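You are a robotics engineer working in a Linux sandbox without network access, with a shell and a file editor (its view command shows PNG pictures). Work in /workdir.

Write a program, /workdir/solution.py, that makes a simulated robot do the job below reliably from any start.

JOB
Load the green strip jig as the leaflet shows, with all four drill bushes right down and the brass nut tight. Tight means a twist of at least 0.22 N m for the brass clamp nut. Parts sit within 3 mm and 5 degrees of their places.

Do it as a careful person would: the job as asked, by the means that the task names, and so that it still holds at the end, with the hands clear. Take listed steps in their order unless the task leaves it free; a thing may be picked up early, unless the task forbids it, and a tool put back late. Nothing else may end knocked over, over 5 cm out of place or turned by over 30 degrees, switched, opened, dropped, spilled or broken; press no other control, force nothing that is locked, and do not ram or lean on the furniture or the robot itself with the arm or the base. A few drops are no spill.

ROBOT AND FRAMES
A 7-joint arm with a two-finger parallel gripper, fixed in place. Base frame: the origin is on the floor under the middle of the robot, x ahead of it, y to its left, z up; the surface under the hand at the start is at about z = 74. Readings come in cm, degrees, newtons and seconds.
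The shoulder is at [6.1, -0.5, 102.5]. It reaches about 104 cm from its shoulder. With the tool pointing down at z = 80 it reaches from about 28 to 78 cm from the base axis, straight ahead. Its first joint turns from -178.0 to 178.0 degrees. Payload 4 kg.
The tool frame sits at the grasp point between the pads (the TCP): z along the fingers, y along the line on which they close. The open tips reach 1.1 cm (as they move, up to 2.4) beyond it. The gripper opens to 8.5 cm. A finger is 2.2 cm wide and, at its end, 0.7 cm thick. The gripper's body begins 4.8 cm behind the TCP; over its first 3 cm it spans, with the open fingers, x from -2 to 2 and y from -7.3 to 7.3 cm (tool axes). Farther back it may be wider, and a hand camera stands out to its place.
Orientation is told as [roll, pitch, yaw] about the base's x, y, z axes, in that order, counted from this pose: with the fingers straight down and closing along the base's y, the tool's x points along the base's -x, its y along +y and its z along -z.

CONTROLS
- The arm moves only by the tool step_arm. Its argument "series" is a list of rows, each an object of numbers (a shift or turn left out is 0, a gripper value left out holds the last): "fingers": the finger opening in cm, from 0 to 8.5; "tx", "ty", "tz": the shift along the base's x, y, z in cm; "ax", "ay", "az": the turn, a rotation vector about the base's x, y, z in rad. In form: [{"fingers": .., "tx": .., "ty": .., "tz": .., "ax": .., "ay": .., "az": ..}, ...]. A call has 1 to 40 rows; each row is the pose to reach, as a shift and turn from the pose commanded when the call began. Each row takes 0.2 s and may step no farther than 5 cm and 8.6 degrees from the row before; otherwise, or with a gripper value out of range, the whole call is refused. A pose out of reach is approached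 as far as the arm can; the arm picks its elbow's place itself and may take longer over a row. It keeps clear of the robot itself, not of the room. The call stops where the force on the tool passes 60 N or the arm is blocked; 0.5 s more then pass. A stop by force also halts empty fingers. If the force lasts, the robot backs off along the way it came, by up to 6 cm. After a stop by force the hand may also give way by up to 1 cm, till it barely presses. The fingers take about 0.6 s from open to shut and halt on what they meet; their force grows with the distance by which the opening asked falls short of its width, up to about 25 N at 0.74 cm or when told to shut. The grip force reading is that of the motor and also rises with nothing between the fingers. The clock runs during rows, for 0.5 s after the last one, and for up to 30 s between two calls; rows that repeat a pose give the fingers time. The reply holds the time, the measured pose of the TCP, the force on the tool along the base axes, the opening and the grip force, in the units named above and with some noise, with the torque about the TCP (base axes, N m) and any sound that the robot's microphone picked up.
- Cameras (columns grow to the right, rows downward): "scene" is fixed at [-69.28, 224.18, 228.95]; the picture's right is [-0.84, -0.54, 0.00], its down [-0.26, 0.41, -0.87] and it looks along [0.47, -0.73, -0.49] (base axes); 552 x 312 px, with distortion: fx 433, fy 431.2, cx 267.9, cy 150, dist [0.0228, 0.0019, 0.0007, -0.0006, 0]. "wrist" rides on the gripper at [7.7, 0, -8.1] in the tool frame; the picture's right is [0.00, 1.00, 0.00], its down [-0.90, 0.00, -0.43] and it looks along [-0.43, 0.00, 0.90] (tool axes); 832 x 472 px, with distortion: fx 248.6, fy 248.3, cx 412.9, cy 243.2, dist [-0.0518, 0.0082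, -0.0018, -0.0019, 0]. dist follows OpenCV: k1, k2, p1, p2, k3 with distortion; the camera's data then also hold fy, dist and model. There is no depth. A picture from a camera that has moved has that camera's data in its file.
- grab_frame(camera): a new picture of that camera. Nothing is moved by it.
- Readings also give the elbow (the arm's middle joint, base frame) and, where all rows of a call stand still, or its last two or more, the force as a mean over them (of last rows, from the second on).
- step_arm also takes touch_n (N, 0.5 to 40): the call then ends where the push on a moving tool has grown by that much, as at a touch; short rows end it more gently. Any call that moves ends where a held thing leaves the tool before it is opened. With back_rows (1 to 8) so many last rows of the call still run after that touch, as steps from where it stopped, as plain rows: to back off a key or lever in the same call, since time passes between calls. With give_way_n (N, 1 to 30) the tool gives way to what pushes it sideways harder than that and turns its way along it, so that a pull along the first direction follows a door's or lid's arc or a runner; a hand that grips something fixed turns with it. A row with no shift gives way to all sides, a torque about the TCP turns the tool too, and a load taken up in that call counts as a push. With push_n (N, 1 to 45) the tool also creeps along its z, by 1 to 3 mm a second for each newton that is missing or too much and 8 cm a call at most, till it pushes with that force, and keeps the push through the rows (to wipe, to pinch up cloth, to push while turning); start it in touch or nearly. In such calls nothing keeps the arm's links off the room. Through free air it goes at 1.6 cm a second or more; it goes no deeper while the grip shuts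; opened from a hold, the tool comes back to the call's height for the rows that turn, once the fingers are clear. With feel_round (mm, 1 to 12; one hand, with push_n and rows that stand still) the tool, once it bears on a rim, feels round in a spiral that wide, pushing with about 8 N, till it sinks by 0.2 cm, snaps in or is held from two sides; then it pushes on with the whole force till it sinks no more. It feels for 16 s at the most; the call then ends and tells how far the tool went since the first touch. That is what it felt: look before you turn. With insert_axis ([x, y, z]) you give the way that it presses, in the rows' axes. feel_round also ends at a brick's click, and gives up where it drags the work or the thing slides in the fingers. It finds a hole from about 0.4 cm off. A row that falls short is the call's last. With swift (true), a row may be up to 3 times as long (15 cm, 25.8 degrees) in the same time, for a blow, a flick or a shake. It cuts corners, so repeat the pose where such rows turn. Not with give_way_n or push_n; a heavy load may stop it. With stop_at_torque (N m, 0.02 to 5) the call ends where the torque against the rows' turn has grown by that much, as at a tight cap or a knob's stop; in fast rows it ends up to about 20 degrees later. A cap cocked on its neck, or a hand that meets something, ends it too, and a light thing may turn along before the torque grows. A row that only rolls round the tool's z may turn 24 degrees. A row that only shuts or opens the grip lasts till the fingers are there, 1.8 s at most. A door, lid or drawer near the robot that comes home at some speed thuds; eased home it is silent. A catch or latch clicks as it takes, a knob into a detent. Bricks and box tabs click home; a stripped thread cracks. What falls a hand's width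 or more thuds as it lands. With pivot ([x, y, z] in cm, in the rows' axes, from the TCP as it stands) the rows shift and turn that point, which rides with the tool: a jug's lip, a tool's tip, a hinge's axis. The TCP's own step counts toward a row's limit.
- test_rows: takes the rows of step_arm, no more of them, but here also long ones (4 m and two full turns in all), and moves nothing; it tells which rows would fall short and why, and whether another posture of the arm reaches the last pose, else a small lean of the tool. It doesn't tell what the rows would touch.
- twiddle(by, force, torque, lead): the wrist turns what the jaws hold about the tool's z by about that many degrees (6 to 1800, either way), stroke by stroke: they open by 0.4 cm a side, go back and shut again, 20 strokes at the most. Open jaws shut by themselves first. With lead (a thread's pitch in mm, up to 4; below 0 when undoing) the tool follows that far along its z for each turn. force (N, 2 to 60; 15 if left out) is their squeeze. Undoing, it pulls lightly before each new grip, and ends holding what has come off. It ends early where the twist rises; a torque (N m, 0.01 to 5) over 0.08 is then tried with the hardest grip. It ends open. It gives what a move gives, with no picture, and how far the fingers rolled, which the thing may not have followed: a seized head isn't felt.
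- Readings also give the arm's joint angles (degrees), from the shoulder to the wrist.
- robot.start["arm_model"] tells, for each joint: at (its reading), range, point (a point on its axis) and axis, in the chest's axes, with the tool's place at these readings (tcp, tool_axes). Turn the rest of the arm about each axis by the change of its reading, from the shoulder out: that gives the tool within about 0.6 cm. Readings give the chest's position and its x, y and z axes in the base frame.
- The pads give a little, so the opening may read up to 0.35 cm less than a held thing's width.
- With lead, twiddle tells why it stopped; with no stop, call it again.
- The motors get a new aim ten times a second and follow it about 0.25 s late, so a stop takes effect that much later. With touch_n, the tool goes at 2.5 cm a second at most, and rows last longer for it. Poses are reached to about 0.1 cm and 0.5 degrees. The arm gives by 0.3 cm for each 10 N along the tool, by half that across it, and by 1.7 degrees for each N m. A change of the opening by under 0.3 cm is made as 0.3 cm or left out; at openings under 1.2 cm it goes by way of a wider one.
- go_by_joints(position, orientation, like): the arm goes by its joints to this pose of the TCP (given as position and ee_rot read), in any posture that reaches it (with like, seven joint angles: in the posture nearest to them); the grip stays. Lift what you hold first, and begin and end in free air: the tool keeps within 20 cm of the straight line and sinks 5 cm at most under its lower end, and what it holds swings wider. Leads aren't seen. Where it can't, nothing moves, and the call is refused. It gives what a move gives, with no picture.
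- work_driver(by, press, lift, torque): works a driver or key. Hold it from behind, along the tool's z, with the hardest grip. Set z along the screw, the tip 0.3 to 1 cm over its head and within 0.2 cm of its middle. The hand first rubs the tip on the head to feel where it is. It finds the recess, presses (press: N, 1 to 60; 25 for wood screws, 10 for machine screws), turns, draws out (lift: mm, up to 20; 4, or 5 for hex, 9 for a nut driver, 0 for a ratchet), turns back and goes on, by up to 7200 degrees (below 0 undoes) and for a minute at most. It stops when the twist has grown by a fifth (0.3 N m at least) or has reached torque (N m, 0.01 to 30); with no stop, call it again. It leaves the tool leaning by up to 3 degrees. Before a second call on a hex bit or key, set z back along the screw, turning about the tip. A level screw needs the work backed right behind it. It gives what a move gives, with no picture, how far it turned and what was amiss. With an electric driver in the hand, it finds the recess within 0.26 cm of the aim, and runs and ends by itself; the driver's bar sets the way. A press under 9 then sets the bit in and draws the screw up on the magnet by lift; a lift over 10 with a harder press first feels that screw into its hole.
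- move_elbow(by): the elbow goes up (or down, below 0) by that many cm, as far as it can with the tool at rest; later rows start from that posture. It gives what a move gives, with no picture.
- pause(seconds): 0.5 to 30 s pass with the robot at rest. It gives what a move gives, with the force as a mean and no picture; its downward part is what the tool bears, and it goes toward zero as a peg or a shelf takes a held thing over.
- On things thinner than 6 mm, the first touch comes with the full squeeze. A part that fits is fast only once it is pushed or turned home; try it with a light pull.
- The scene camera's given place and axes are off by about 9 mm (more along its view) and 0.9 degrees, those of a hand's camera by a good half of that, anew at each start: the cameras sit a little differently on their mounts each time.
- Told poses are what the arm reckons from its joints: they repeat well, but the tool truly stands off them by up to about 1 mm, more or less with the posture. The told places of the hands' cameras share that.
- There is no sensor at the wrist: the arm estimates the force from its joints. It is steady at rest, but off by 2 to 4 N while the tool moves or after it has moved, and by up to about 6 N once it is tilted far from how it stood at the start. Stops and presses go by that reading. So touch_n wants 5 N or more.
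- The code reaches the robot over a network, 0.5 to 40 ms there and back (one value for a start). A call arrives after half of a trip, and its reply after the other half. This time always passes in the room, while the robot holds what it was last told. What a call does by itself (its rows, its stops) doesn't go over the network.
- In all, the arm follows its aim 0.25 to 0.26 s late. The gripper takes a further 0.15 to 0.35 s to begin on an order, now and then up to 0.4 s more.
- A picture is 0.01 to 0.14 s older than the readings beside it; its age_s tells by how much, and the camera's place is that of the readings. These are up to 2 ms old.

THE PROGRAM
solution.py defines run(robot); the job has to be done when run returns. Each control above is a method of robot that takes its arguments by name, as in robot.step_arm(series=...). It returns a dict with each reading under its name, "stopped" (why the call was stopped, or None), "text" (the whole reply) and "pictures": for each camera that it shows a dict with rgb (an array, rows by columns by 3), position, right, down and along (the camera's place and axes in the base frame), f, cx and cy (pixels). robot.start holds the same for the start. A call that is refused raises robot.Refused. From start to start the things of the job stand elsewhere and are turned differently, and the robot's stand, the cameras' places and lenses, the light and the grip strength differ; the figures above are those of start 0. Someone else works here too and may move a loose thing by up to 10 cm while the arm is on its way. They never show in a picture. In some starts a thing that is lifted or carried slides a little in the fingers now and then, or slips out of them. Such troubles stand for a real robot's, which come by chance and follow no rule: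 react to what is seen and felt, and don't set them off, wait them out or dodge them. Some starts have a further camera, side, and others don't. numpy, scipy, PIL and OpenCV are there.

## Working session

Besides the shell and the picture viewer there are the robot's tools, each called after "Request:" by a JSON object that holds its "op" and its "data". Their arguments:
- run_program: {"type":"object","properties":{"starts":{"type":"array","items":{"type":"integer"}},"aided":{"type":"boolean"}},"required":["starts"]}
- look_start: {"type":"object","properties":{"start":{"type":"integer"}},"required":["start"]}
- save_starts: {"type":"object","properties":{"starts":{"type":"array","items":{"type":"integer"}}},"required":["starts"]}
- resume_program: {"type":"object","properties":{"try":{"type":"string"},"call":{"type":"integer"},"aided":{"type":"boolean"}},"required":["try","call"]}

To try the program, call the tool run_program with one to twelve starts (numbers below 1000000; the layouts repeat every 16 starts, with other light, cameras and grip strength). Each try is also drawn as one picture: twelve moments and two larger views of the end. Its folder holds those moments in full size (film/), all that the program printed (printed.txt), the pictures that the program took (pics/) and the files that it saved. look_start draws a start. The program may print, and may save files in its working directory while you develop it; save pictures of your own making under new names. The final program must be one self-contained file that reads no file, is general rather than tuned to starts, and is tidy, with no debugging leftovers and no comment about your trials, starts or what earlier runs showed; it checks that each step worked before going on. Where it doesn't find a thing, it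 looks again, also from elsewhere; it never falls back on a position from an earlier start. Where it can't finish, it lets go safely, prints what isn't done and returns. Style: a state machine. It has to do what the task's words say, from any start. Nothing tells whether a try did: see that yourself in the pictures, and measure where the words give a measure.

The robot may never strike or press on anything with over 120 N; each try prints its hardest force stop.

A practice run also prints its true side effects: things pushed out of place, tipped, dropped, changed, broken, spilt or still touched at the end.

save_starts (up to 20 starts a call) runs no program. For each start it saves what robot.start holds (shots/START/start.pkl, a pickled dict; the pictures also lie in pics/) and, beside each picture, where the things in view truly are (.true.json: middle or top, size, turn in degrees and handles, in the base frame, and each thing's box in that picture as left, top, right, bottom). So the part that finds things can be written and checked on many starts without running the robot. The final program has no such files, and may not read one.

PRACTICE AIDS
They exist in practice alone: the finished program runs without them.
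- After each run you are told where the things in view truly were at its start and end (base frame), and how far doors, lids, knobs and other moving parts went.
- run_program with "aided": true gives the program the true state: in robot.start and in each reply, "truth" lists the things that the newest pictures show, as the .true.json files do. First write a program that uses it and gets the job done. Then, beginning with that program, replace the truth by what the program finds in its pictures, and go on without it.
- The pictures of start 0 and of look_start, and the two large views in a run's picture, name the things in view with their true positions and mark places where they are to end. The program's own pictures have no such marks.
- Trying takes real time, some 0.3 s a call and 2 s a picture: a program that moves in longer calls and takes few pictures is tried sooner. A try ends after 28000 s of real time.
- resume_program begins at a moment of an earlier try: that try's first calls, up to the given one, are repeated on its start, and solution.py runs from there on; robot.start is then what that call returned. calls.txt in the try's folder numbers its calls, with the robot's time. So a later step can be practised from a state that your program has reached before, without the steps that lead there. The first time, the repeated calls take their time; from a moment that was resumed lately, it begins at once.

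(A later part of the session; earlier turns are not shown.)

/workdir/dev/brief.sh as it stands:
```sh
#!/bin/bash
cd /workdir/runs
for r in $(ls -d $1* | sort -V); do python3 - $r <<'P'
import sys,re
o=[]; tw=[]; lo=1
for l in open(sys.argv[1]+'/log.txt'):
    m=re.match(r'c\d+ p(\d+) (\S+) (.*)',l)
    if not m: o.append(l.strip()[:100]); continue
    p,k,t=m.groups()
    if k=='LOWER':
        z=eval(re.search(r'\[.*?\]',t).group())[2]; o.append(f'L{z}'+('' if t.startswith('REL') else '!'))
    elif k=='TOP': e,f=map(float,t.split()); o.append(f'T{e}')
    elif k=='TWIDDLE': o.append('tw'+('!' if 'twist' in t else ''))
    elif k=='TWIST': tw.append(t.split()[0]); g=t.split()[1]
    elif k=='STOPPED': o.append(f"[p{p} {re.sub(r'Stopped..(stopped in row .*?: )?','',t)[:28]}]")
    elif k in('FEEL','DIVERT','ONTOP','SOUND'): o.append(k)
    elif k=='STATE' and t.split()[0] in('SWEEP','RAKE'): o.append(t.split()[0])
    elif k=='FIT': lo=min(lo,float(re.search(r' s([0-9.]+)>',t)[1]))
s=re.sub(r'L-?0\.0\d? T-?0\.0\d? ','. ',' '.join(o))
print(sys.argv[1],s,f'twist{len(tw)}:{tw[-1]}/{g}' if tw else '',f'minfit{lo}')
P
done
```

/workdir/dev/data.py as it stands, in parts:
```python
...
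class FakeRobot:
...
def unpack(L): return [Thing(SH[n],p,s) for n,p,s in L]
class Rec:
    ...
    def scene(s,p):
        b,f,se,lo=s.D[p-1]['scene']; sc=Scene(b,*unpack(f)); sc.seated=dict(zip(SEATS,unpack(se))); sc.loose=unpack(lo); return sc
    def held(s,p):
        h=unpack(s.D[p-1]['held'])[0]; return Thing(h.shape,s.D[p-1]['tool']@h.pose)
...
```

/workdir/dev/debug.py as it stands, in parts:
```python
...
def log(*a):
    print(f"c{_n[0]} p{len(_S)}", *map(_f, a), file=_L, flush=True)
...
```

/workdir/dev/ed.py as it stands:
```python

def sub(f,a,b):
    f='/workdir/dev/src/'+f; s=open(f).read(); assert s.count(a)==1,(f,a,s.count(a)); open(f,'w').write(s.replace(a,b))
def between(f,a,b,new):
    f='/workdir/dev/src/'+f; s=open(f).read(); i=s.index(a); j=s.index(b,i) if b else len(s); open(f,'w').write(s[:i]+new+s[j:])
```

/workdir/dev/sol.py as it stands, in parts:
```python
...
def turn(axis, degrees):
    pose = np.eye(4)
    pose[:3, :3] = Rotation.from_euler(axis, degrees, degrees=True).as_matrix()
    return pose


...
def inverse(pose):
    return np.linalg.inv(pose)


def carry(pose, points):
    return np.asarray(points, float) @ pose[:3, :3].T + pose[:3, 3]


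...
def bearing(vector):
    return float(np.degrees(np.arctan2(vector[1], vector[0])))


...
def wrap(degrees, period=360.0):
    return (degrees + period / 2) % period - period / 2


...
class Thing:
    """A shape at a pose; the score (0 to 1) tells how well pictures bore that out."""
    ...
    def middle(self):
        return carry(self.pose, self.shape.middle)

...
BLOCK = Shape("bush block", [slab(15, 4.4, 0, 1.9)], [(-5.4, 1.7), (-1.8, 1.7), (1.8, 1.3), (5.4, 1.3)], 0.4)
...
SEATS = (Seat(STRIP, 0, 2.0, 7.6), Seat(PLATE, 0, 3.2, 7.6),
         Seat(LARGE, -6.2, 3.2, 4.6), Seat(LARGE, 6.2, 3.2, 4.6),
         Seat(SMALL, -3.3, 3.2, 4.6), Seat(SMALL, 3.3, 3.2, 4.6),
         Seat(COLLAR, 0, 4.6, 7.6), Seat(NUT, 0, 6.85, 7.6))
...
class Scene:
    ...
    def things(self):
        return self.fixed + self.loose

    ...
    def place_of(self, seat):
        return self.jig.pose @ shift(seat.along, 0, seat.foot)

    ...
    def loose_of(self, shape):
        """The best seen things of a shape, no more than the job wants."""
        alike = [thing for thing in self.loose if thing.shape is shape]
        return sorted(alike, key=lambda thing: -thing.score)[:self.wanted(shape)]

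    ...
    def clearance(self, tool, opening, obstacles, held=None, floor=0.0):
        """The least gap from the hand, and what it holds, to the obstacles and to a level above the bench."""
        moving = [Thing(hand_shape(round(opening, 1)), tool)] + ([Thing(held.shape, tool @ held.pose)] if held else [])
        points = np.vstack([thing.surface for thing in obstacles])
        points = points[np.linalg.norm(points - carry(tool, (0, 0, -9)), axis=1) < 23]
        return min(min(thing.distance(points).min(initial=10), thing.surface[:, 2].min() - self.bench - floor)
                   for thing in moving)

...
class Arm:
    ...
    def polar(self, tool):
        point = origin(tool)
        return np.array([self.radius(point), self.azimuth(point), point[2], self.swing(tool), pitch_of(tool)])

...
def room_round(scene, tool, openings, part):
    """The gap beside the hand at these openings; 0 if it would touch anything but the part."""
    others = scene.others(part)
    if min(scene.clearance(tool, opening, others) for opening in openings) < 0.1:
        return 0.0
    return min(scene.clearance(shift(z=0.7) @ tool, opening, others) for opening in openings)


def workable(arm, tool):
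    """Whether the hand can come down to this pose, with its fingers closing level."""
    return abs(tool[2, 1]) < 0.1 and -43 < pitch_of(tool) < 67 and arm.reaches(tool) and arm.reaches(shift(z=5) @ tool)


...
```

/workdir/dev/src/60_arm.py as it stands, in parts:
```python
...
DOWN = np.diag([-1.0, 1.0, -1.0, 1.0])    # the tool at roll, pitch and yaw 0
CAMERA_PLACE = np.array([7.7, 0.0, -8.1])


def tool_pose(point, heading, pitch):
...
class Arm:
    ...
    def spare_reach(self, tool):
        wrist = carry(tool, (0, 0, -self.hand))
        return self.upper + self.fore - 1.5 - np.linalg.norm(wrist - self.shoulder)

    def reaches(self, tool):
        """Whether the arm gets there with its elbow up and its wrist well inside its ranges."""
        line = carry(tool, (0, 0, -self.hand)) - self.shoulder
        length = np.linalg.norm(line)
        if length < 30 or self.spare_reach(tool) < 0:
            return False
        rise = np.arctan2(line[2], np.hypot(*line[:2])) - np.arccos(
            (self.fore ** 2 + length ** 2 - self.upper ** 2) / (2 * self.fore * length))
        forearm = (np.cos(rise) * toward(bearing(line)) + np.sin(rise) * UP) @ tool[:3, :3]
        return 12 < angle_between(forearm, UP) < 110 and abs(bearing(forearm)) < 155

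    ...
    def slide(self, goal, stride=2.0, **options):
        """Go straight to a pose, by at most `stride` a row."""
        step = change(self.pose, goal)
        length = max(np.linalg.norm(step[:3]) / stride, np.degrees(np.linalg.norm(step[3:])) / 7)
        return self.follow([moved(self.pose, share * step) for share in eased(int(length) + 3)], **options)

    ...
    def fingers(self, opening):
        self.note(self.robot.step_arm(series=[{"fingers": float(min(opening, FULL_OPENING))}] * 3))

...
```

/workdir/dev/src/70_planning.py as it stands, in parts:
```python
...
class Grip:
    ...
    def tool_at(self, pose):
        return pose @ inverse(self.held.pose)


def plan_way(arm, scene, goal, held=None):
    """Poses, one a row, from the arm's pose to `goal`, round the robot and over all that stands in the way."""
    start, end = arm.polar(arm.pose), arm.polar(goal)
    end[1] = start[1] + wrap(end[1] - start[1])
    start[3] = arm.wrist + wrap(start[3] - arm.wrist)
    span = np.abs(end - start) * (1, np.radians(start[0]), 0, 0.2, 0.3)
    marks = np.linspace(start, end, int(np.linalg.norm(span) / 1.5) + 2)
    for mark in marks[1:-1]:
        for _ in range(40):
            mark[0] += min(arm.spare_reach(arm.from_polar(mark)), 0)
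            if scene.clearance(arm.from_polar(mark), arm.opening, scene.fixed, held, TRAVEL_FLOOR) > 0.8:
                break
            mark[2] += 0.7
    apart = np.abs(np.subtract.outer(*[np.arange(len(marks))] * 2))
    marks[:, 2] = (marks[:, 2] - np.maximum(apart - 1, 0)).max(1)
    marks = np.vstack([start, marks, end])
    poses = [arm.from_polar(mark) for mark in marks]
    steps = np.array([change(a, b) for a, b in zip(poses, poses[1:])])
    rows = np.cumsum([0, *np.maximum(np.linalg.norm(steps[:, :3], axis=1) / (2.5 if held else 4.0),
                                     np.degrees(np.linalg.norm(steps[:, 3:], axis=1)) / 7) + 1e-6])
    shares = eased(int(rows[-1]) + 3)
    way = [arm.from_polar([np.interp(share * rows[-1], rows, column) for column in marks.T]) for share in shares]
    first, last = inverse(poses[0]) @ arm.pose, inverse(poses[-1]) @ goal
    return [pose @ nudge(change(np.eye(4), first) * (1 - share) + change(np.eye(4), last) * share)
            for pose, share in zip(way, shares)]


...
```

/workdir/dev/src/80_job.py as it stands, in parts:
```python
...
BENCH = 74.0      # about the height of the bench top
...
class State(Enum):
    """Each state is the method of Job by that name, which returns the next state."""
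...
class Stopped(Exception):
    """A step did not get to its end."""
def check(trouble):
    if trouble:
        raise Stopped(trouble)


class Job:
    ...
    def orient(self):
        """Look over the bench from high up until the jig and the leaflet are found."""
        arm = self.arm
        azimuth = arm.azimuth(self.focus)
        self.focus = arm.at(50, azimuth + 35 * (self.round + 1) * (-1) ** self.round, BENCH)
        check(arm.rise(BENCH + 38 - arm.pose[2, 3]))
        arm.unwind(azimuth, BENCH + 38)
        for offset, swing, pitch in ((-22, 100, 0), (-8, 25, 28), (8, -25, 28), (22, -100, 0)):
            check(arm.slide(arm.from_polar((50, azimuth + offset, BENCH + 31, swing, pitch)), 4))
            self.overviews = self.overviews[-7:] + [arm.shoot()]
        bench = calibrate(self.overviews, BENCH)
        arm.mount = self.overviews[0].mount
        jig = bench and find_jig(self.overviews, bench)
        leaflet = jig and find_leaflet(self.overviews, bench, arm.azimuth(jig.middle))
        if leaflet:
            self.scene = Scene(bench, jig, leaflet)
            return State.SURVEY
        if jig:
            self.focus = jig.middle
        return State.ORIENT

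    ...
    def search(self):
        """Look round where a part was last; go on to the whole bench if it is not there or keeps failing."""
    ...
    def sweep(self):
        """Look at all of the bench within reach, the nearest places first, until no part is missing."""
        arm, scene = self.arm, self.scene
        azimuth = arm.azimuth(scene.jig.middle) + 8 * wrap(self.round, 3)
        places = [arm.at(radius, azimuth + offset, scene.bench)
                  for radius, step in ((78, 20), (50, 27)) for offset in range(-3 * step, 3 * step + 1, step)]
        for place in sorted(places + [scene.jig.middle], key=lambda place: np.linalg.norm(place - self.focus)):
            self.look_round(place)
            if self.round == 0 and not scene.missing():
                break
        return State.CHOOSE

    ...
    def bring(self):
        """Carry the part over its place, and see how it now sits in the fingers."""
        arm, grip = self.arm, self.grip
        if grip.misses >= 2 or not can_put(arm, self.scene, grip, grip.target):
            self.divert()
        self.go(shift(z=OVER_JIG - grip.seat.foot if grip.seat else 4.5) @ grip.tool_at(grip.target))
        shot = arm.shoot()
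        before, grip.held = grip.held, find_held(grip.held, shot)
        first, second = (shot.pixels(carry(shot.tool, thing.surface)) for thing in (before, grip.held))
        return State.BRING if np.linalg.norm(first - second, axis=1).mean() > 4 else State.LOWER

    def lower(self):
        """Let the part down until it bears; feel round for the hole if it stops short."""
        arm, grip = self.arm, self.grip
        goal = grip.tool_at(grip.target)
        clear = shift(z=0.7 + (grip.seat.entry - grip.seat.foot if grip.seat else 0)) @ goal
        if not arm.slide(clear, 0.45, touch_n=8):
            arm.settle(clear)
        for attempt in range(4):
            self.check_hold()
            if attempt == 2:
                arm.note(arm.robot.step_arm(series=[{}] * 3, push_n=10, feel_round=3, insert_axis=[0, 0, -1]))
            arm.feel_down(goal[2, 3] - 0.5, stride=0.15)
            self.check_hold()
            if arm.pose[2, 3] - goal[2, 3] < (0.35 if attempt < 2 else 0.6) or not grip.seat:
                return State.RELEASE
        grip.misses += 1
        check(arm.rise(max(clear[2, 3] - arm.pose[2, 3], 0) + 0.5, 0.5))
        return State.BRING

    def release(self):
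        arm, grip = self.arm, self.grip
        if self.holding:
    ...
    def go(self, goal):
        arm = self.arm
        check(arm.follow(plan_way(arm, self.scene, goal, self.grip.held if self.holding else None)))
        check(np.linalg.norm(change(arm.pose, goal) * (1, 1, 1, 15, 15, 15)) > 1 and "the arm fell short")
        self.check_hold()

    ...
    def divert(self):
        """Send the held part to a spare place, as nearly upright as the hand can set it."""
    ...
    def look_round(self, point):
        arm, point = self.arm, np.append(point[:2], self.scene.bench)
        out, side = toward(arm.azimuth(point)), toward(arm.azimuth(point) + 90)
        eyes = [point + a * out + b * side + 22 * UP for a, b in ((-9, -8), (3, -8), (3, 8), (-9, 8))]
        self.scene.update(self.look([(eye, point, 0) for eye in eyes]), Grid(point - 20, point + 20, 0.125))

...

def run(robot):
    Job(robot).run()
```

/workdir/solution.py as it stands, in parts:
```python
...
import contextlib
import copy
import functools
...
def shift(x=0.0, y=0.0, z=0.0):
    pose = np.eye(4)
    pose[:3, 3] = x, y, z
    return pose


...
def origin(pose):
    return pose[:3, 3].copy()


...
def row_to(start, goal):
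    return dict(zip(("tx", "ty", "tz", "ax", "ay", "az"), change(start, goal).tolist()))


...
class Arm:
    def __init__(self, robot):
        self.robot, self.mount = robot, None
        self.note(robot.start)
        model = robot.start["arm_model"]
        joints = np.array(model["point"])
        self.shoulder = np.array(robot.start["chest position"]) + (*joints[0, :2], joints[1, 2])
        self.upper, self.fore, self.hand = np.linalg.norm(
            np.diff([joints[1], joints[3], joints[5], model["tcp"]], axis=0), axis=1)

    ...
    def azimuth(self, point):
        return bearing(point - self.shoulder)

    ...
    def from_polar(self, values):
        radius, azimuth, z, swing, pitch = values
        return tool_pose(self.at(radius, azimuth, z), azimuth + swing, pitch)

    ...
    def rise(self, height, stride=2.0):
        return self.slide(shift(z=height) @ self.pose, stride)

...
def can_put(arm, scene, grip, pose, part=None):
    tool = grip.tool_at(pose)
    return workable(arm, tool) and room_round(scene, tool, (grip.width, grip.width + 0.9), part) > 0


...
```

Request:
{"op": "run_program", "data": {"starts": [34,13,5,7], "aided": true}}

```text
start 34: the program ran to its end; ended at 821 s after 330 calls; force stops 0; side effects: none; picture: runs/016_start34/film.png
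truly, at the start (base frame, cm): steel wear strip middle [41.8, 29.3, 74.6], turned 164.0 degrees; blue bush plate middle [57.0, 57.5, 74.7], turned -29.0 degrees; large drill bush middle [72.8, 7.4, 75.3], turned 135.0 degrees; large drill bush middle [58.4, -9.6, 75.3], turned -62.0 degrees; small drill bush middle [66.4, -6.5, 75.9], turned 115.0 degrees; small drill bush middle [75.9, -7.5, 75.3], turned 74.0 degrees; clamp collar middle [72.4, 12.3, 74.7], turned 174.0 degrees; brass clamp nut middle [52.9, -3.2, 74.9], turned 116.0 degrees
truly, at the end (base frame, cm): steel wear strip middle [61.0, 20.0, 76.6], turned 90.0 degrees; blue bush plate middle [61.0, 20.0, 77.9], turned -90.0 degrees; large drill bush middle [61.0, 26.2, 78.5], turned -150.0 degrees; large drill bush middle [61.0, 13.8, 78.5], turned 14.0 degrees; small drill bush middle [61.0, 23.3, 78.5], turned -175.0 degrees; small drill bush middle [61.0, 16.7, 78.5], turned 149.0 degrees; clamp collar middle [61.0, 20.0, 79.3], turned -129.0 degrees; brass clamp nut middle [61.0, 20.0, 80.9], turned 157.0 degrees; leaflet middle [90.2, 21.8, 87.3], turned -84.0 degrees; drill bush block middle [66.8, -8.4, 74.9], turned -83.0 degrees
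The jig is loaded and the nut is tight.
371s cpu55 306MB 330c 61p LOWER0x2 SEARCH0x1 RAKE1x1 SEARCH1x1 LOWER2x2 SEARCH2x1

start 13: the program ran to its end; ended at 740 s after 280 calls; force stops 0; side effects: none; picture: runs/016_start13/film.png
truly, at the start (base frame, cm): steel wear strip middle [39.1, 37.7, 74.6], turned 101.0 degrees; blue bush plate middle [62.4, 64.9, 74.7], turned -153.0 degrees; large drill bush middle [71.9, 20.0, 75.3], turned -16.0 degrees; large drill bush middle [65.2, 9.3, 75.3], turned -51.0 degrees; small drill bush middle [56.7, 7.6, 75.9], turned -93.0 degrees; small drill bush middle [74.8, -1.6, 75.3], turned -177.0 degrees; clamp collar middle [39.0, 23.9, 74.7], turned -99.0 degrees; brass clamp nut middle [58.8, -6.6, 74.9], turned -21.0 degrees
truly, at the end (base frame, cm): steel wear strip middle [61.0, 35.0, 76.6], turned 90.0 degrees; blue bush plate middle [61.0, 34.9, 77.9], turned -90.0 degrees; large drill bush middle [61.0, 41.1, 78.5], turned 0.0 degrees; large drill bush middle [61.0, 28.8, 78.5], turned 24.0 degrees; small drill bush middle [61.0, 31.6, 78.5], turned -15.0 degrees; small drill bush middle [61.0, 38.2, 78.5], turned -57.0 degrees; clamp collar middle [61.0, 35.0, 79.3], turned -54.0 degrees; brass clamp nut middle [61.0, 35.0, 80.9], turned 33.0 degrees; leaflet middle [86.1, 22.7, 87.3], turned -89.0 degrees; drill bush block middle [56.8, 9.6, 74.9], turned -93.0 degrees
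The jig is loaded and the nut is tight.
340s cpu50 331MB 280c 45p ORIENT0x3 RECOVER0x2

start 5: the program ran to its end; ended at 845 s after 329 calls; force stops 0; side effects: none; picture: runs/016_start5/film.png
truly, at the start (base frame, cm): steel wear strip middle [53.6, 17.6, 74.6], turned 160.0 degrees; blue bush plate middle [79.8, 29.2, 74.7], turned 60.0 degrees; large drill bush middle [59.7, -5.6, 75.3], turned 73.0 degrees; large drill bush middle [83.6, -8.0, 75.9], turned -113.0 degrees; small drill bush middle [72.0, -13.7, 75.3], turned 153.0 degrees; small drill bush middle [85.2, -17.4, 75.0], turned -113.0 degrees; clamp collar middle [54.6, -6.4, 74.7], turned 84.0 degrees; brass clamp nut middle [54.3, -25.0, 74.9], turned 107.0 degrees
truly, at the end (base frame, cm): steel wear strip middle [71.0, 5.0, 76.6], turned 90.0 degrees; blue bush plate middle [71.0, 5.0, 77.9], turned 90.0 degrees; large drill bush middle [71.0, -1.2, 78.5], turned 72.0 degrees; large drill bush middle [70.9, 11.3, 78.5], turned -30.0 degrees; small drill bush middle [71.0, 1.7, 78.5], turned -133.0 degrees; small drill bush middle [71.0, 8.3, 78.5], turned 134.0 degrees; clamp collar middle [71.0, 5.0, 79.3], turned 174.0 degrees; brass clamp nut middle [71.0, 5.0, 80.9], turned -169.0 degrees; drill bush block middle [82.9, -9.7, 74.9], turned -113.0 degrees; leaflet middle [101.5, -3.0, 87.3], turned -88.0 degrees
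The jig is loaded and the nut is tight.
397s cpu60 297MB 329c 61p RECOVER4x1 SEARCH4x1 LOWER5x3 SEARCH5x2

start 7: the program ran to its end; ended at 775 s after 307 calls; force stops 0; side effects: none; picture: runs/016_start7/film.png
truly, at the start (base frame, cm): steel wear strip middle [49.3, -50.5, 74.6], turned 6.0 degrees; blue bush plate middle [66.3, -60.4, 74.7], turned -172.0 degrees; large drill bush middle [10.1, -66.2, 75.9], turned -179.0 degrees; large drill bush middle [17.0, -74.0, 75.3], turned 22.0 degrees; small drill bush middle [7.4, -60.1, 75.3], turned -122.0 degrees; small drill bush middle [4.3, -54.6, 75.3], turned 19.0 degrees; clamp collar middle [19.7, -54.5, 74.7], turned -146.0 degrees; brass clamp nut middle [4.7, -38.7, 74.9], turned 30.0 degrees; drill bush block middle [4.7, -66.4, 74.9], turned -179.0 degrees
truly, at the end (base frame, cm): steel wear strip middle [35.0, -61.0, 76.6], turned 0.0 degrees; blue bush plate middle [35.0, -61.0, 77.9], turned -180.0 degrees; large drill bush middle [28.8, -61.0, 78.5], turned -105.0 degrees; large drill bush middle [41.2, -61.0, 78.5], turned 97.0 degrees; small drill bush middle [38.3, -61.0, 78.5], turned -46.0 degrees; small drill bush middle [31.7, -61.0, 78.5], turned 61.0 degrees; clamp collar middle [35.0, -61.0, 79.3], turned -104.0 degrees; brass clamp nut middle [35.0, -61.0, 80.9], turned 97.0 degrees; leaflet middle [48.1, -78.2, 87.3], turned -180.0 degrees; drill bush block middle [4.7, -66.4, 74.9], turned -179.0 degrees
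The jig is loaded and the nut is tight.
366s cpu55 317MB 307c 55p RAKE1x1 SEARCH1x1 LOWER4x2 SEARCH4x1
```

```bash
cd /workdir; dev/brief.sh 016; head -12 runs/016_start13/log.txt | cut -c1-250; head -8 runs/016_start13/moves.txt | cut -c1-700; grep -h FIT runs/016_start7/log.txt | tail -4
```

```text
016_start5 . FEEL . . . [p29 something has moved')] . L-0.06 L-0.35 . L0.12 T-0.06 L0.11 T-0.01 tw T-0.39 tw T-0.49 tw! T-0.14 twist1:0.49/40.00 minfit0.38
016_start7 L0.14 T0.09 RAKE L-0.14 T0.09 L0.04 T0.1 L0.11 T0.12 DIVERT L-0.0 L0.13 T0.13 L0.28 T0.09 L0.22 T0.07 L0.14 T0.13 tw T-0.26 tw T-0.35 tw! T-0.04 twist1:0.45/40.70 minfit0.32
016_start13 [p3 the arm was blocked (arm nea] [p3 Refused('it found no way the] L0.04 T-0.11 FEEL . . L0.12 T-0.04 L0.17 T-0.06 L0.29 T-0.04 . . tw T-0.49 tw T-0.44 tw! T-0.19 twist2:0.46/37.70 minfit0.36
016_start34 DIVERT L-0.31 L-0.1 T-0.06 RAKE . DIVERT L-0.03 . L0.14 T0.02 L-0.16 T-0.01 L0.14 T-0.0 . . tw T-0.42 tw T-0.45 tw! T-0.13 twist1:0.32/32.70 minfit0.37
c0 p0 STATE ORIENT 0 0
c9 p3 STOPPED Stopped("stopped in row 11: the arm was blocked (arm near the robot's body); the commanded pose is now the measured one")
c9 p3 STATE RECOVER 0 0
c10 p3 STATE ORIENT 0 1
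c12 p3 STOPPED Refused('it found no way there; nothing moved')
c12 p3 STATE RECOVER 0 1
c13 p3 STATE ORIENT 0 2
c23 p7 STATE SURVEY 0 0
c50 p19 UPDATE 74.09 <jig [60.95, 34.92, 77.89] y89.9 t0.0 s0.51> [<bush block [56.71, 9.61, 75.04] y-93.6 t0.0 s0.61> <steel strip [39.04, 37.63, 74.69] y100.8 t0.0 s0.59> <blue plate [62.35, 64.72, 74.79] y27.2 t0.0 s0.58> <small bush [56.57, 7.6, 
c50 p19 STATE CHOOSE 0 0
c50 p19 GRIP <steel strip [39.04, 37.63, 74.69] y100.8 t0.0 s0.59> [50.08, 48.7, 76.59, 52.11, 0.0] 5.80 0.19 True 0.00
c50 p19 STATE AIM 0 0
1 step_arm 5 {} time: 1.6; position: [21.54, 40.55, 112.01]; ee_rot: [0.1, 0.0, -0.1]; wrist_force: [-0.4, -1.3, -2.3]; ft_torque: [0.01, -0.02, -0.1]; grip_width: 8.51; grip_force: 0.1; joint angles: [75.1, 16.4, 9.1, 73.5, -2.6, 90.2, 113.5]; elbow: [9.6, 11.41, 142.79]; joints allow a turn about the tool's z of: [200.0, -70.0]; chest position: [-0.01, -0.0, 102.47]; chest axes: [[1.0, 0.0, 0.0], [0.0, 1.0, 0.0], [0.0, 0.0, 1.0]]
2 go_by_joints 0 {'position': [23.918902915788024, 46.674987308367285, 112.0], 'like': [68.98710462902291, 20, 0, 80, 0, 80, 0], 'orientation': [0, 0, -111.01289537097709]} time: 7.8; position: [23.92, 46.65, 112.0]; ee_rot: [-0.2, -0.2, -111.0]; wrist_force: [-1.7, -2.6, -1.2]; ft_torque: [0.28, -0.18, 0.03]; grip_width: 8.51; grip_force: 0.1; joint angles: [75.2, 26.4, 12.0, 58.7, -5.5, 95.5, 4.1]; elbow: [11.39, 18.1, 140.11]; chest position: [-0.01, -0.0, 102.47]; chest axes: [[1.0, 0.0, 0.0], [0.0, 1.0, 0.0], [0.0, 0.0, 1.0]]
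3 step_arm 15 {} time: 11.3; position: [40.13, 36.61, 105.02]; ee_rot: [0.0, 0.2, -32.9]; wrist_force: [-0.8, -1.6, -0.9]; ft_torque: [0.14, 0.02, -0.01]; grip_width: 8.51; grip_force: 0.1; joint angles: [45.0, 26.8, -2.9, 70.8, 1.1, 82.5, 99.3]; elbow: [19.8, 13.01, 139.99]; joints allow a turn about the tool's z of: [320.0, -120.0]; chest position: [-0.01, -0.0, 102.47]; chest axes: [[1.0, 0.0, 0.0], [0.0, 1.0, 0.0], [0.0, 0.0, 1.0]]
5 step_arm 13 {} time: 14.5; position: [30.2, 43.72, 105.0]; ee_rot: [0.1, 27.8, -94.1]; wrist_force: [-0.1, -1.3, -0.5]; ft_torque: [0.16, 0.07, 0.01]; grip_width: 8.51; grip_force: 0.0; joint angles: [50.9, 11.0, -0.8, 100.3, -20.7, 46.9, 45.5]; elbow: [11.51, 5.91, 143.81]; joints allow a turn about the tool's z of: [230.0, -200.0]; chest position: [-0.01, -0.0, 102.47]; chest axes: [[1.0, 0.0, 0.0], [0.0, 1.0, 0.0], [0.0, 0.0, 1.0]]
7 step_arm 8 {} time: 17.1; position: [17.26, 48.73, 104.94]; ee_rot: [0.2, 28.5, -127.8]; wrist_force: [-1.2, -1.1, -1.1]; ft_torque: [0.22, -0.21, 0.02]; grip_width: 8.51; grip_force: 0.1; joint angles: [105.5, 11.0, 22.9, 101.4, 14.8, 44.9, -40.0]; elbow: [4.42, 8.09, 143.71]; joints allow a turn about the tool's z of: [0.0, -230.0]; chest position: [-0.01, -0.0, 102.47]; chest axes: [[1.0, 0.0, 0.0], [0.0, 1.0, 0.0], [0.0, 0.0, 1.0]]
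9 step_arm 13 {} time: 20.3; position: [7.18, 49.73, 105.05]; ee_rot: [-2.3, 4.8, -178.8]; wrist_force: [-1.4, -1.7, -2.1]; ft_torque: [0.15, -0.13, -0.02]; grip_width: 8.51; grip_force: 0.0; joint angles: [97.6, 24.3, 9.8, 74.9, 0.7, 78.5, -87.6]; elbow: [4.2, 17.41, 140.8]; joints allow a turn about the tool's z of: [0.0, -310.0]; chest position: [-0.01, -0.0, 102.47]; chest axes: [[1.0, 0.0, 0.0], [0.0, 1.0, 0.0], [0.0, 0.0, 1.0]]; stops so far: 1; stopped in row 11: the arm was blocked (arm near the robot's body); the commanded pose is now the measured one
10 step_arm 7 {} time: 22.2; position: [7.16, 49.69, 108.06]; ee_rot: [-2.4, 4.8, -178.8]; wrist_force: [-1.5, -2.0, -1.2]; ft_torque: [0.27, -0.18, -0.07]; grip_width: 8.51; grip_force: 0.1; joint angles: [97.4, 23.8, 9.7, 70.2, 0.8, 83.8, -87.4]; elbow: [4.31, 17.01, 140.89]; joints allow a turn about the tool's z of: [0.0, -300.0]; chest position: [-0.01, -0.0, 102.47]; chest axes: [[1.0, 0.0, 0.0], [0.0, 1.0, 0.0], [0.0, 0.0, 1.0]]; stops so far: 1
11 step_arm 5 {} time: 23.8; position: [7.18, 49.7, 111.97]; ee_rot: [-2.4, 4.8, -178.8]; wrist_force: [-0.7, -1.2, -1.9]; ft_torque: [0.07, -0.03, -0.18]; grip_width: 8.51; grip_force: 0.1; joint angles: [97.0, 23.8, 9.6, 63.1, 0.8, 90.9, -87.0]; elbow: [4.49, 17.01, 140.91]; joints allow a turn about the tool's z of: [0.0, -290.0]; chest position: [-0.01, -0.0, 102.47]; chest axes: [[1.0, 0.0, 0.0], [0.0, 1.0, 0.0], [0.0, 0.0, 1.0]]; stops so far: 1
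c306 p55 FIT <large bush [28.82, -61.05, 78.51] y0.0 t0.0 s0.48> [-0.01, 0.01, 0.0]
c306 p55 FIT <large bush [41.25, -61.06, 78.51] y-0.0 t0.0 s0.53> [0.02, -0.0, 0.0]
c306 p55 FIT <small bush [31.73, -61.06, 78.51] y-0.0 t0.0 s0.36> [-0.0, 0.0, 0.0]
c306 p55 FIT <small bush [38.37, -61.05, 78.51] y-0.0 t0.0 s0.42> [0.03, 0.01, 0.0]
```

```bash
cd /workdir; grep -h -B9 -A3 DIVERT runs/016_start{34,7}/log.txt | grep -vE 'STATE (AIM|TAKE|CHOOSE)|UPDATE' | cut -c1-200; grep -h -B6 -A3 FEEL runs/016_start{5,13}/log.txt | grep -vE 'STATE' | cut -c1-200
```

```text
c37 p16 GRIP <steel strip [41.71, 29.36, 74.66] y164.0 t0.0 s0.69> [46.24, 39.45, 76.55, -55.44, 0.0] 5.80 0.37 True 0.00
c40 p17 AIM True <steel strip [41.71, 29.34, 74.66] y164.2 t0.0 s0.69> 0.66 [-0.0, -0.02, 0.0]
c45 p18 FIT <steel strip [41.7, 29.38, 74.66] y164.1 t0.0 s0.59> [-0.01, 0.04, 0.0]
c46 p18 HELD0 4.00 32.70
c46 p18 STATE BRING 0 0
c46 p18 DIVERT 0 <steel strip [42.93, 40.05, 75.06] y-167.7 t0.0 s0.00>
c48 p19 HELD1 0.66 [-0.02, 0.0, -0.06][-0.0, -0.7, -0.0]
c48 p19 STATE LOWER 0 0
c51 p19 LOWER RELEASE [-0.01, -0.0, -0.31][-0.1, -0.2, 0.1] [-0.20 1.20 -3.90]
--
c123 p34 TOP -0.06 3.20
c123 p34 GRIP <large bush [58.34, -9.44, 75.36] y-0.0 t0.0 s0.60> [53.19, -10.2, 78.06, 10.16, 0.0] 4.19 0.25 True 0.00
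c126 p35 AIM True <large bush [58.35, -9.44, 75.36] y-0.1 t0.0 s0.60> 0.64 [0.01, 0.0, 0.0]
c131 p36 FIT <large bush [58.38, -9.48, 75.36] y179.9 t0.0 s0.55> [0.01, -0.04, 0.0]
c132 p36 HELD0 2.39 33.20
c132 p36 STATE BRING 2 0
c132 p36 DIVERT 0 <large bush [45.93, 36.05, 75.36] y-112.9 t0.0 s0.00>
c134 p37 HELD1 0.55 [-0.0, 0.0, 0.01][0.0, 0.0, 0.0]
c134 p37 STATE LOWER 2 0
c137 p37 LOWER RELEASE [0.01, -0.03, -0.03][0.3, -0.0, 0.3] [0.00 0.70 2.70]
--
c143 p34 TOP 0.12 3.20
c143 p34 GRIP <small bush [4.23, -54.63, 75.31] y-0.0 t0.0 s0.45> [54.65, -91.84, 78.04, 1.8, 0.0] 3.76 0.22 True 0.00
c146 p35 AIM True <small bush [4.22, -54.7, 75.31] y-0.0 t0.0 s0.45> 0.47 [-0.01, -0.07, 0.0]
c151 p36 FIT <small bush [4.15, -54.74, 75.31] y90.0 t0.0 s0.40> [-0.07, -0.04, 0.0]
c152 p36 HELD0 1.95 40.90
c152 p36 STATE BRING 4 0
c152 p36 DIVERT 0 <small bush [35.04, -46.06, 75.31] y127.2 t0.0 s0.00>
c154 p37 HELD1 0.37 [0.0, 0.0, 0.29][0.0, -0.0, 0.0]
c154 p37 STATE LOWER 4 0
c157 p37 LOWER RELEASE [-0.0, 0.01, -0.0][-0.4, 0.2, 0.0] [2.50 -0.40 0.50]
c67 p21 FIT <blue plate [79.81, 29.05, 74.78] y-120.1 t0.0 s0.49> [0.06, -0.03, 0.0]
c68 p21 HELD0 4.00 39.90
c70 p22 HELD1 0.54 [-0.06, 0.0, -0.04][0.0, 0.8, -0.0]
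c75 p22 FEEL 
c76 p22 LOWER RELEASE [0.11, -0.17, -0.05][1.2, 0.9, 0.8] [1.40 0.50 0.80]
--
c80 p24 FIT <blue plate [62.34, 64.71, 74.79] y-152.5 t0.0 s0.62> [0.02, 0.01, 0.0]
c81 p24 HELD0 4.00 38.30
c83 p25 HELD1 0.55 [-0.02, 0.0, 0.04][0.0, 0.2, -0.0]
c88 p25 FEEL stopped in row 3: it sank and bears again, or is held from t
c89 p25 LOWER RELEASE [0.03, -0.07, 0.03][-0.0, 0.2, 0.2] [-1.10 -0.60 -1.50]
```

```bash
cd /workdir/dev; python3 - <<'E'
from data import *
arm=Arm(FakeRobot())
for run,p,k in (('016_start34',19,0),('016_start34',37,2),('016_start7',37,4)):
    R=Rec(run); sc=R.scene(p); h=unpack(R.D[p-1]['held'])[0]
    for spin in (0,180):
        t=sc.place_of(SEATS[k])@turn('z',spin)@inverse(h.pose); w=h.shape.width
        print(run,arm.polar(t).round(1),workable(arm,t),[round(room_round(sc,t,[o],None),2) for o in (w,w+0.9)],{x.shape.name:round(sc.clearance(t,w+0.9,[x]),2) for x in sc.things[:4]},{x.shape.name:round(sc.clearance(t,w,[x]),2) for x in sc.things[1:4]})
E
```

```text
016_start34 [ 5.840e+01  2.000e+01  7.840e+01 -1.101e+02 -1.000e-01] True [0.0, np.float64(0.93)] {'leaflet': np.float64(2.23), 'jig': np.float64(0.23), 'blue plate': np.float64(2.23), 'bush block': np.float64(2.23)} {'jig': np.float64(0.09), 'blue plate': np.float64(2.09), 'bush block': np.float64(2.09)}
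016_start34 [58.5 20.1 78.4 69.8 -0.1] True [0.0, np.float64(0.93)] {'leaflet': np.float64(2.23), 'jig': np.float64(0.23), 'blue plate': np.float64(2.23), 'bush block': np.float64(2.23)} {'jig': np.float64(0.09), 'blue plate': np.float64(2.09), 'bush block': np.float64(2.09)}
016_start34 [  56.6   14.2   81.2 -104.2    0.2] True [0.0, np.float64(0.86)] {'leaflet': np.float64(4.76), 'jig': np.float64(1.9), 'steel strip': np.float64(1.56), 'blue plate': np.float64(0.16)} {'jig': np.float64(1.65), 'steel strip': np.float64(1.49), 'blue plate': np.float64(0.09)}
016_start34 [56.7 14.1 81.2 75.8  0.2] True [0.0, np.float64(0.86)] {'leaflet': np.float64(4.76), 'jig': np.float64(1.91), 'steel strip': np.float64(1.56), 'blue plate': np.float64(0.16)} {'jig': np.float64(1.66), 'steel strip': np.float64(1.49), 'blue plate': np.float64(0.09)}
016_start7 [ 6.630e+01 -6.720e+01  8.120e+01 -1.127e+02  1.000e-01] True [0.0, np.float64(0.83)] {'leaflet': np.float64(4.73), 'jig': np.float64(2.06), 'steel strip': np.float64(1.53), 'blue plate': np.float64(0.13)} {'jig': np.float64(1.84), 'steel strip': np.float64(1.47), 'blue plate': np.float64(0.07)}
016_start7 [ 66.2 -67.1  81.2  67.2   0.1] True [0.0, np.float64(0.83)] {'leaflet': np.float64(4.73), 'jig': np.float64(2.06), 'steel strip': np.float64(1.53), 'blue plate': np.float64(0.13)} {'jig': np.float64(1.84), 'steel strip': np.float64(1.47), 'blue plate': np.float64(0.07)}
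```

```bash
cd /workdir/dev; python3 - <<'E'
from ed import *
f='80_job.py'
sub(f,'''        if grip.misses >= 2 or not can_put(arm, self.scene, grip, grip.target):
            self.divert()
        self.go(''','''        self.go(''')
sub(f,'''        return State.BRING if np.linalg.norm(first - second, axis=1).mean() > 4 else State.LOWER
''','''        if np.linalg.norm(first - second, axis=1).mean() < 4:
            return State.LOWER
        if not can_put(arm, self.scene, grip, shift(z=0.3) @ grip.target):
            self.divert()
        return State.BRING
''')
sub(f,'''        grip.misses += 1
        check(arm.rise(max(clear[2, 3] - arm.pose[2, 3], 0) + 0.5, 0.5))
''','''        check(arm.rise(max(clear[2, 3] - arm.pose[2, 3], 0) + 0.5, 0.5))
        grip.misses += 1
        if grip.misses == 2:
            self.divert()
''')
E
cat > x2.py <<'E'

def run(robot):
    arm = Arm(robot); a0 = arm.azimuth(origin(arm.pose)); print("az", round(a0), "shoulder", arm.shoulder.round(1))
    for r, z, swing, pitch in ((50, 105, 0, 0), (71, 92, 0, 20), (45, 90, 0, 15), (55, 78, 0, 0)):
        out = []
        for s in (1, -1):
            az = np.arange(round(a0), s * 170, s * 6)[:40]
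            rep = robot.test_rows(series=[row_to(arm.pose, arm.from_polar((r, a, z, swing, pitch))) for a in az[:28]])
            if r == 50 and s == 1: print({k: v for k, v in rep.items() if k != "pictures"})
            import re
            m = re.search(r"rows? (\d+)", rep["text"]); out.append((int(az[int(m[1]) - 1]) if m else None, int(az[:28][-1]), rep["text"][:90]))
        print(r, z, out)
E
sed -e 's/^def run(robot):/def run0(robot):/' <(cat src/*.py) > ../solution.py; cat x2.py >> ../solution.py; sed -i 's/model = robot.start\["arm_model"\]/model = pickle.load(open("\/workdir\/shots\/0\/start.pkl","rb"))["arm_model"]/; s/^import copy/import copy, pickle/' ../solution.py
```

```text
(no output)
```

Request:
{"op": "resume_program", "data": {"try": "016_start13", "call": 3, "aided": true}}

```text
start 13: the program ran to its end; ended at 12 s after 8 calls; force stops 0; side effects: none; picture: runs/017_start13/film.png
truly, at the start (base frame, cm): steel wear strip middle [39.1, 37.7, 74.6], turned 101.0 degrees; blue bush plate middle [62.4, 64.9, 74.7], turned -153.0 degrees; large drill bush middle [71.9, 20.0, 75.3], turned -16.0 degrees; large drill bush middle [65.2, 9.3, 75.3], turned -51.0 degrees; small drill bush middle [56.7, 7.6, 75.9], turned -93.0 degrees; small drill bush middle [74.8, -1.6, 75.3], turned -177.0 degrees; clamp collar middle [39.0, 23.9, 74.7], turned -99.0 degrees; brass clamp nut middle [58.8, -6.6, 74.9], turned -21.0 degrees
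truly, at the end (base frame, cm): steel wear strip middle [39.1, 37.7, 74.6], turned 101.0 degrees; blue bush plate middle [62.4, 64.9, 74.7], turned -153.0 degrees; large drill bush middle [71.9, 20.0, 75.3], turned -16.0 degrees; large drill bush middle [65.2, 9.3, 75.3], turned -51.0 degrees; small drill bush middle [56.7, 7.6, 75.9], turned -93.0 degrees; small drill bush middle [74.8, -1.6, 75.3], turned -177.0 degrees; clamp collar middle [39.0, 23.9, 74.7], turned -99.0 degrees; brass clamp nut middle [58.8, -6.6, 74.9], turned -21.0 degrees; drill bush block middle [56.8, 9.6, 74.9], turned -93.0 degrees
.5]
{'stopped': None, 'text': "would fall short: row 18, 19, 20, 21 (row 18: the arm would meet the robot's body; short by 4.3 cm and 5.0 degrees; another posture of the arm reaches the last pose)", 'would fall short': "row 18, 19, 20, 21 (row 18: the arm would meet the robot's body; short by 4.3 cm and 5.0 degrees; another posture of the arm reaches the last pose)", 'truth': [{'name': 'steel wear strip', 'centre': [39.1, 37.7, 74.6], 'size': [15.0, 4.0, 1.2], 'yaw': 101.0, 'tilt': 0, 'foot_top_z': [74.0, 75.2]}, {'name': 'blue bush plate', 'centre': [62.4, 64.9, 74.7], 'size': [21.2, 4.0, 1.4], 'yaw': -153.0, 'tilt': 0, 'foot_top_z': [74.0, 75.4]}, {'name': 'large drill bush', 'centre': [71.9, 20.0, 75.3], 'size': [2.4, 2.4, 2.6], 'yaw': -16.0, 'tilt': 0, 'foot_top_z': [74.0, 76.6]}, {'name': 'large drill bush', 'centre': [65.2, 9.3, 75.3], 'size': [2.4, 2.4, 2.6], 'yaw': -51.0, 'tilt': 0, 'foot_top_z': [74.0, 76.6]}, {'name': 'small drill bush', 'centre': [56.7, 7.6, 75.9], 'size': [2.0, 2.0, 2.6], 'yaw': -93.0, 'tilt': 0, 'foot_top_z': [74.6, 77.2]}, {'name': 'small drill bush', 'centre': [74.8, -1.6, 75.3], 'size': [2.0, 2.0, 2.6], 'yaw': -177.0, 'tilt': 0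, 'foot_top_z': [74.0, 76.6]}, {'name': 'clamp collar', 'centre': [39.0, 23.9, 74.7], 'size': [2.8, 2.8, 1.4], 'yaw': -99.0, 'tilt': 0, 'foot_top_z': [74.0, 75.4]}, {'name': 'brass clamp nut', 'centre': [58.8, -6.6, 74.9], 'size': [3.4, 3.4, 1.8], 'yaw': -21.0, 'tilt': 0, 'foot_top_z': [74.0, 75.8]}, {'name': 'drill bush block', 'centre': [56.8, 9.6, 74.9], 'size': [15.0, 4.4, 1.9], 'yaw': -93.0, 'tilt': 0, 'foot_top_z': [74.0, 75.9]}]}
50 105 [(149, 167, "would fall short: row 18, 19, 20, 21 (row 18: the arm would meet the robot's body; short b"), (-37, -115, 'would fall short: row 15, 16, 17, 18, 19, 20, 21, 22, 23, 24, 25, 26, 27, 28 (row 15: join')]
71 92 [(137, 167, "would fall short: row 16, 17, 18, 19, 20, 21 (row 16: the arm would meet the robot's body;"), (-37, -115, 'would fall short: row 15, 16, 17, 18, 19, 20, 21, 22, 23, 24, 25, 26, 27, 28 (row 15: join')]
45 90 [(161, 167, "would fall short: row 20, 21 (row 20: the arm would meet the robot's body; short by 2.4 cm"), (-37, -115, 'would fall short: row 15, 16, 17, 18, 19, 20, 21, 22, 23, 24, 25, 26, 27, 28 (row 15: join')]
55 78 [(143, 167, "would fall short: row 17, 18, 19, 20, 21 (row 17: the arm would meet the robot's body; sho"), (-37, -115, 'would fall short: row 15, 16, 17, 18, 19, 20, 21, 22, 23, 24, 25, 26, 27, 28 (row 15: join')]
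```

```bash
cd /workdir/dev; python3 - <<'E'
from ed import *
f='60_arm.py'
sub(f,'''CAMERA_PLACE = np.array([7.7, 0.0, -8.1])
''','''CAMERA_PLACE = np.array([7.7, 0.0, -8.1])
AZIMUTHS = (-150, 85)                     # beyond these the arm comes near the mast on its stand
''')
sub(f,'''        if length < 30 or self.spare_reach(tool) < 0:''','''        if length < 30 or self.spare_reach(tool) < 0 or not AZIMUTHS[0] < bearing(line) < AZIMUTHS[1]:''')
f='70_planning.py'
sub(f,'''    end[1] = start[1] + wrap(end[1] - start[1])
''','')
f='80_job.py'
sub(f,'''        azimuth = arm.azimuth(self.focus)
        self.focus =''','''        azimuth = float(np.clip(arm.azimuth(self.focus), AZIMUTHS[0] + 25, AZIMUTHS[1] - 25))
        self.focus =''')
sub(f,'''            check(arm.slide(arm.from_polar((50, azimuth + offset, BENCH + 31, swing, pitch)), 4))''','''            arm.slide(arm.from_polar((50, azimuth + offset, BENCH + 31, swing, pitch)), 4)''')
sub(f,'''            self.look_round(place)
            if self.round == 0''','''            with contextlib.suppress(Stopped):
                self.look_round(place)
            if self.round == 0''')
E
cat > inject.py <<'E'


# ======== practice of the recovery: let go of a part on purpose
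def _drop(job, pose, held_height=None):
    arm = job.arm
    job.go(job.grip.tool_at(pose)); arm.fingers(job.grip.width + 1.5); arm.robot.pause(seconds=2.0)
    log("INJECT", Thing(job.grip.held.shape, pose))
    job.holding = False; job.focus = origin(arm.pose)
    raise Stopped("let go for practice")
_done = set(); _bring = Job.bring
def _bring2(job):
    sc = job.scene; k = len(sc.seated); rng = np.random.default_rng(SEED + k + int(abs(sc.jig.middle[1]) * 3))
    if k not in _done and k in WHICH:
        _done.add(k); shape = job.grip.held.shape
        block = sc.loose_of(BLOCK)
        if shape.round:
            mode = rng.choice(["jig", "jig", "block", "bench"] if block else ["jig"])
            if mode == "jig": P = carry(sc.jig.pose, (rng.uniform(-11, 11), rng.uniform(-3.5, 3.5), 0)); z = 8.5 if abs(carry(inverse(sc.jig.pose), P)[0]) < 4 else 6.6
            if mode == "block": P = carry(block[0].pose, (rng.uniform(-7, 7), rng.uniform(-1.5, 1.5), 0)); z = 4.2
            if mode == "bench": P = origin(job.part.pose); z = 4.5
            pose = shift(*P[:2], sc.bench + z) @ turn("z", bearing((job.grip.target)[:3, 0]))
        else:
            mode = rng.choice(["edge", "edge", "over"])
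            front = np.sign(carry(inverse(sc.jig.pose), job.arm.shoulder)[1])
            if mode == "edge": pose = sc.jig.pose @ shift(rng.uniform(-6, 6), front * (4 + shape.length * 0.35), 5.0) @ turn("z", 90 + rng.uniform(-25, 25))
            else: pose = sc.jig.pose @ shift(rng.uniform(-3, 3), rng.uniform(-3, 3), 8.3) @ turn("z", rng.uniform(-40, 40))
            pose = min((pose, pose @ turn("z", 180)), key=lambda p: abs(job.arm.swing(job.grip.tool_at(p))))
        log("MODE", mode)
        if job.arm.reaches(job.grip.tool_at(pose)): _drop(job, pose)
    return _bring(job)
Job.bring = _bring2
E
echo "SEED=1; WHICH={2,3,4,5,6,7}" > cfg.py; sed -i "s/elif k in('FEEL','DIVERT','ONTOP','SOUND'): o.append(k)/elif k in('FEEL','DIVERT','ONTOP','SOUND'): o.append(k)\n    elif k=='MODE': o.append('\\\\n  '+t)/" brief.sh; ./build.sh debug.py inject.py cfg.py
```

```text
(no output)
```

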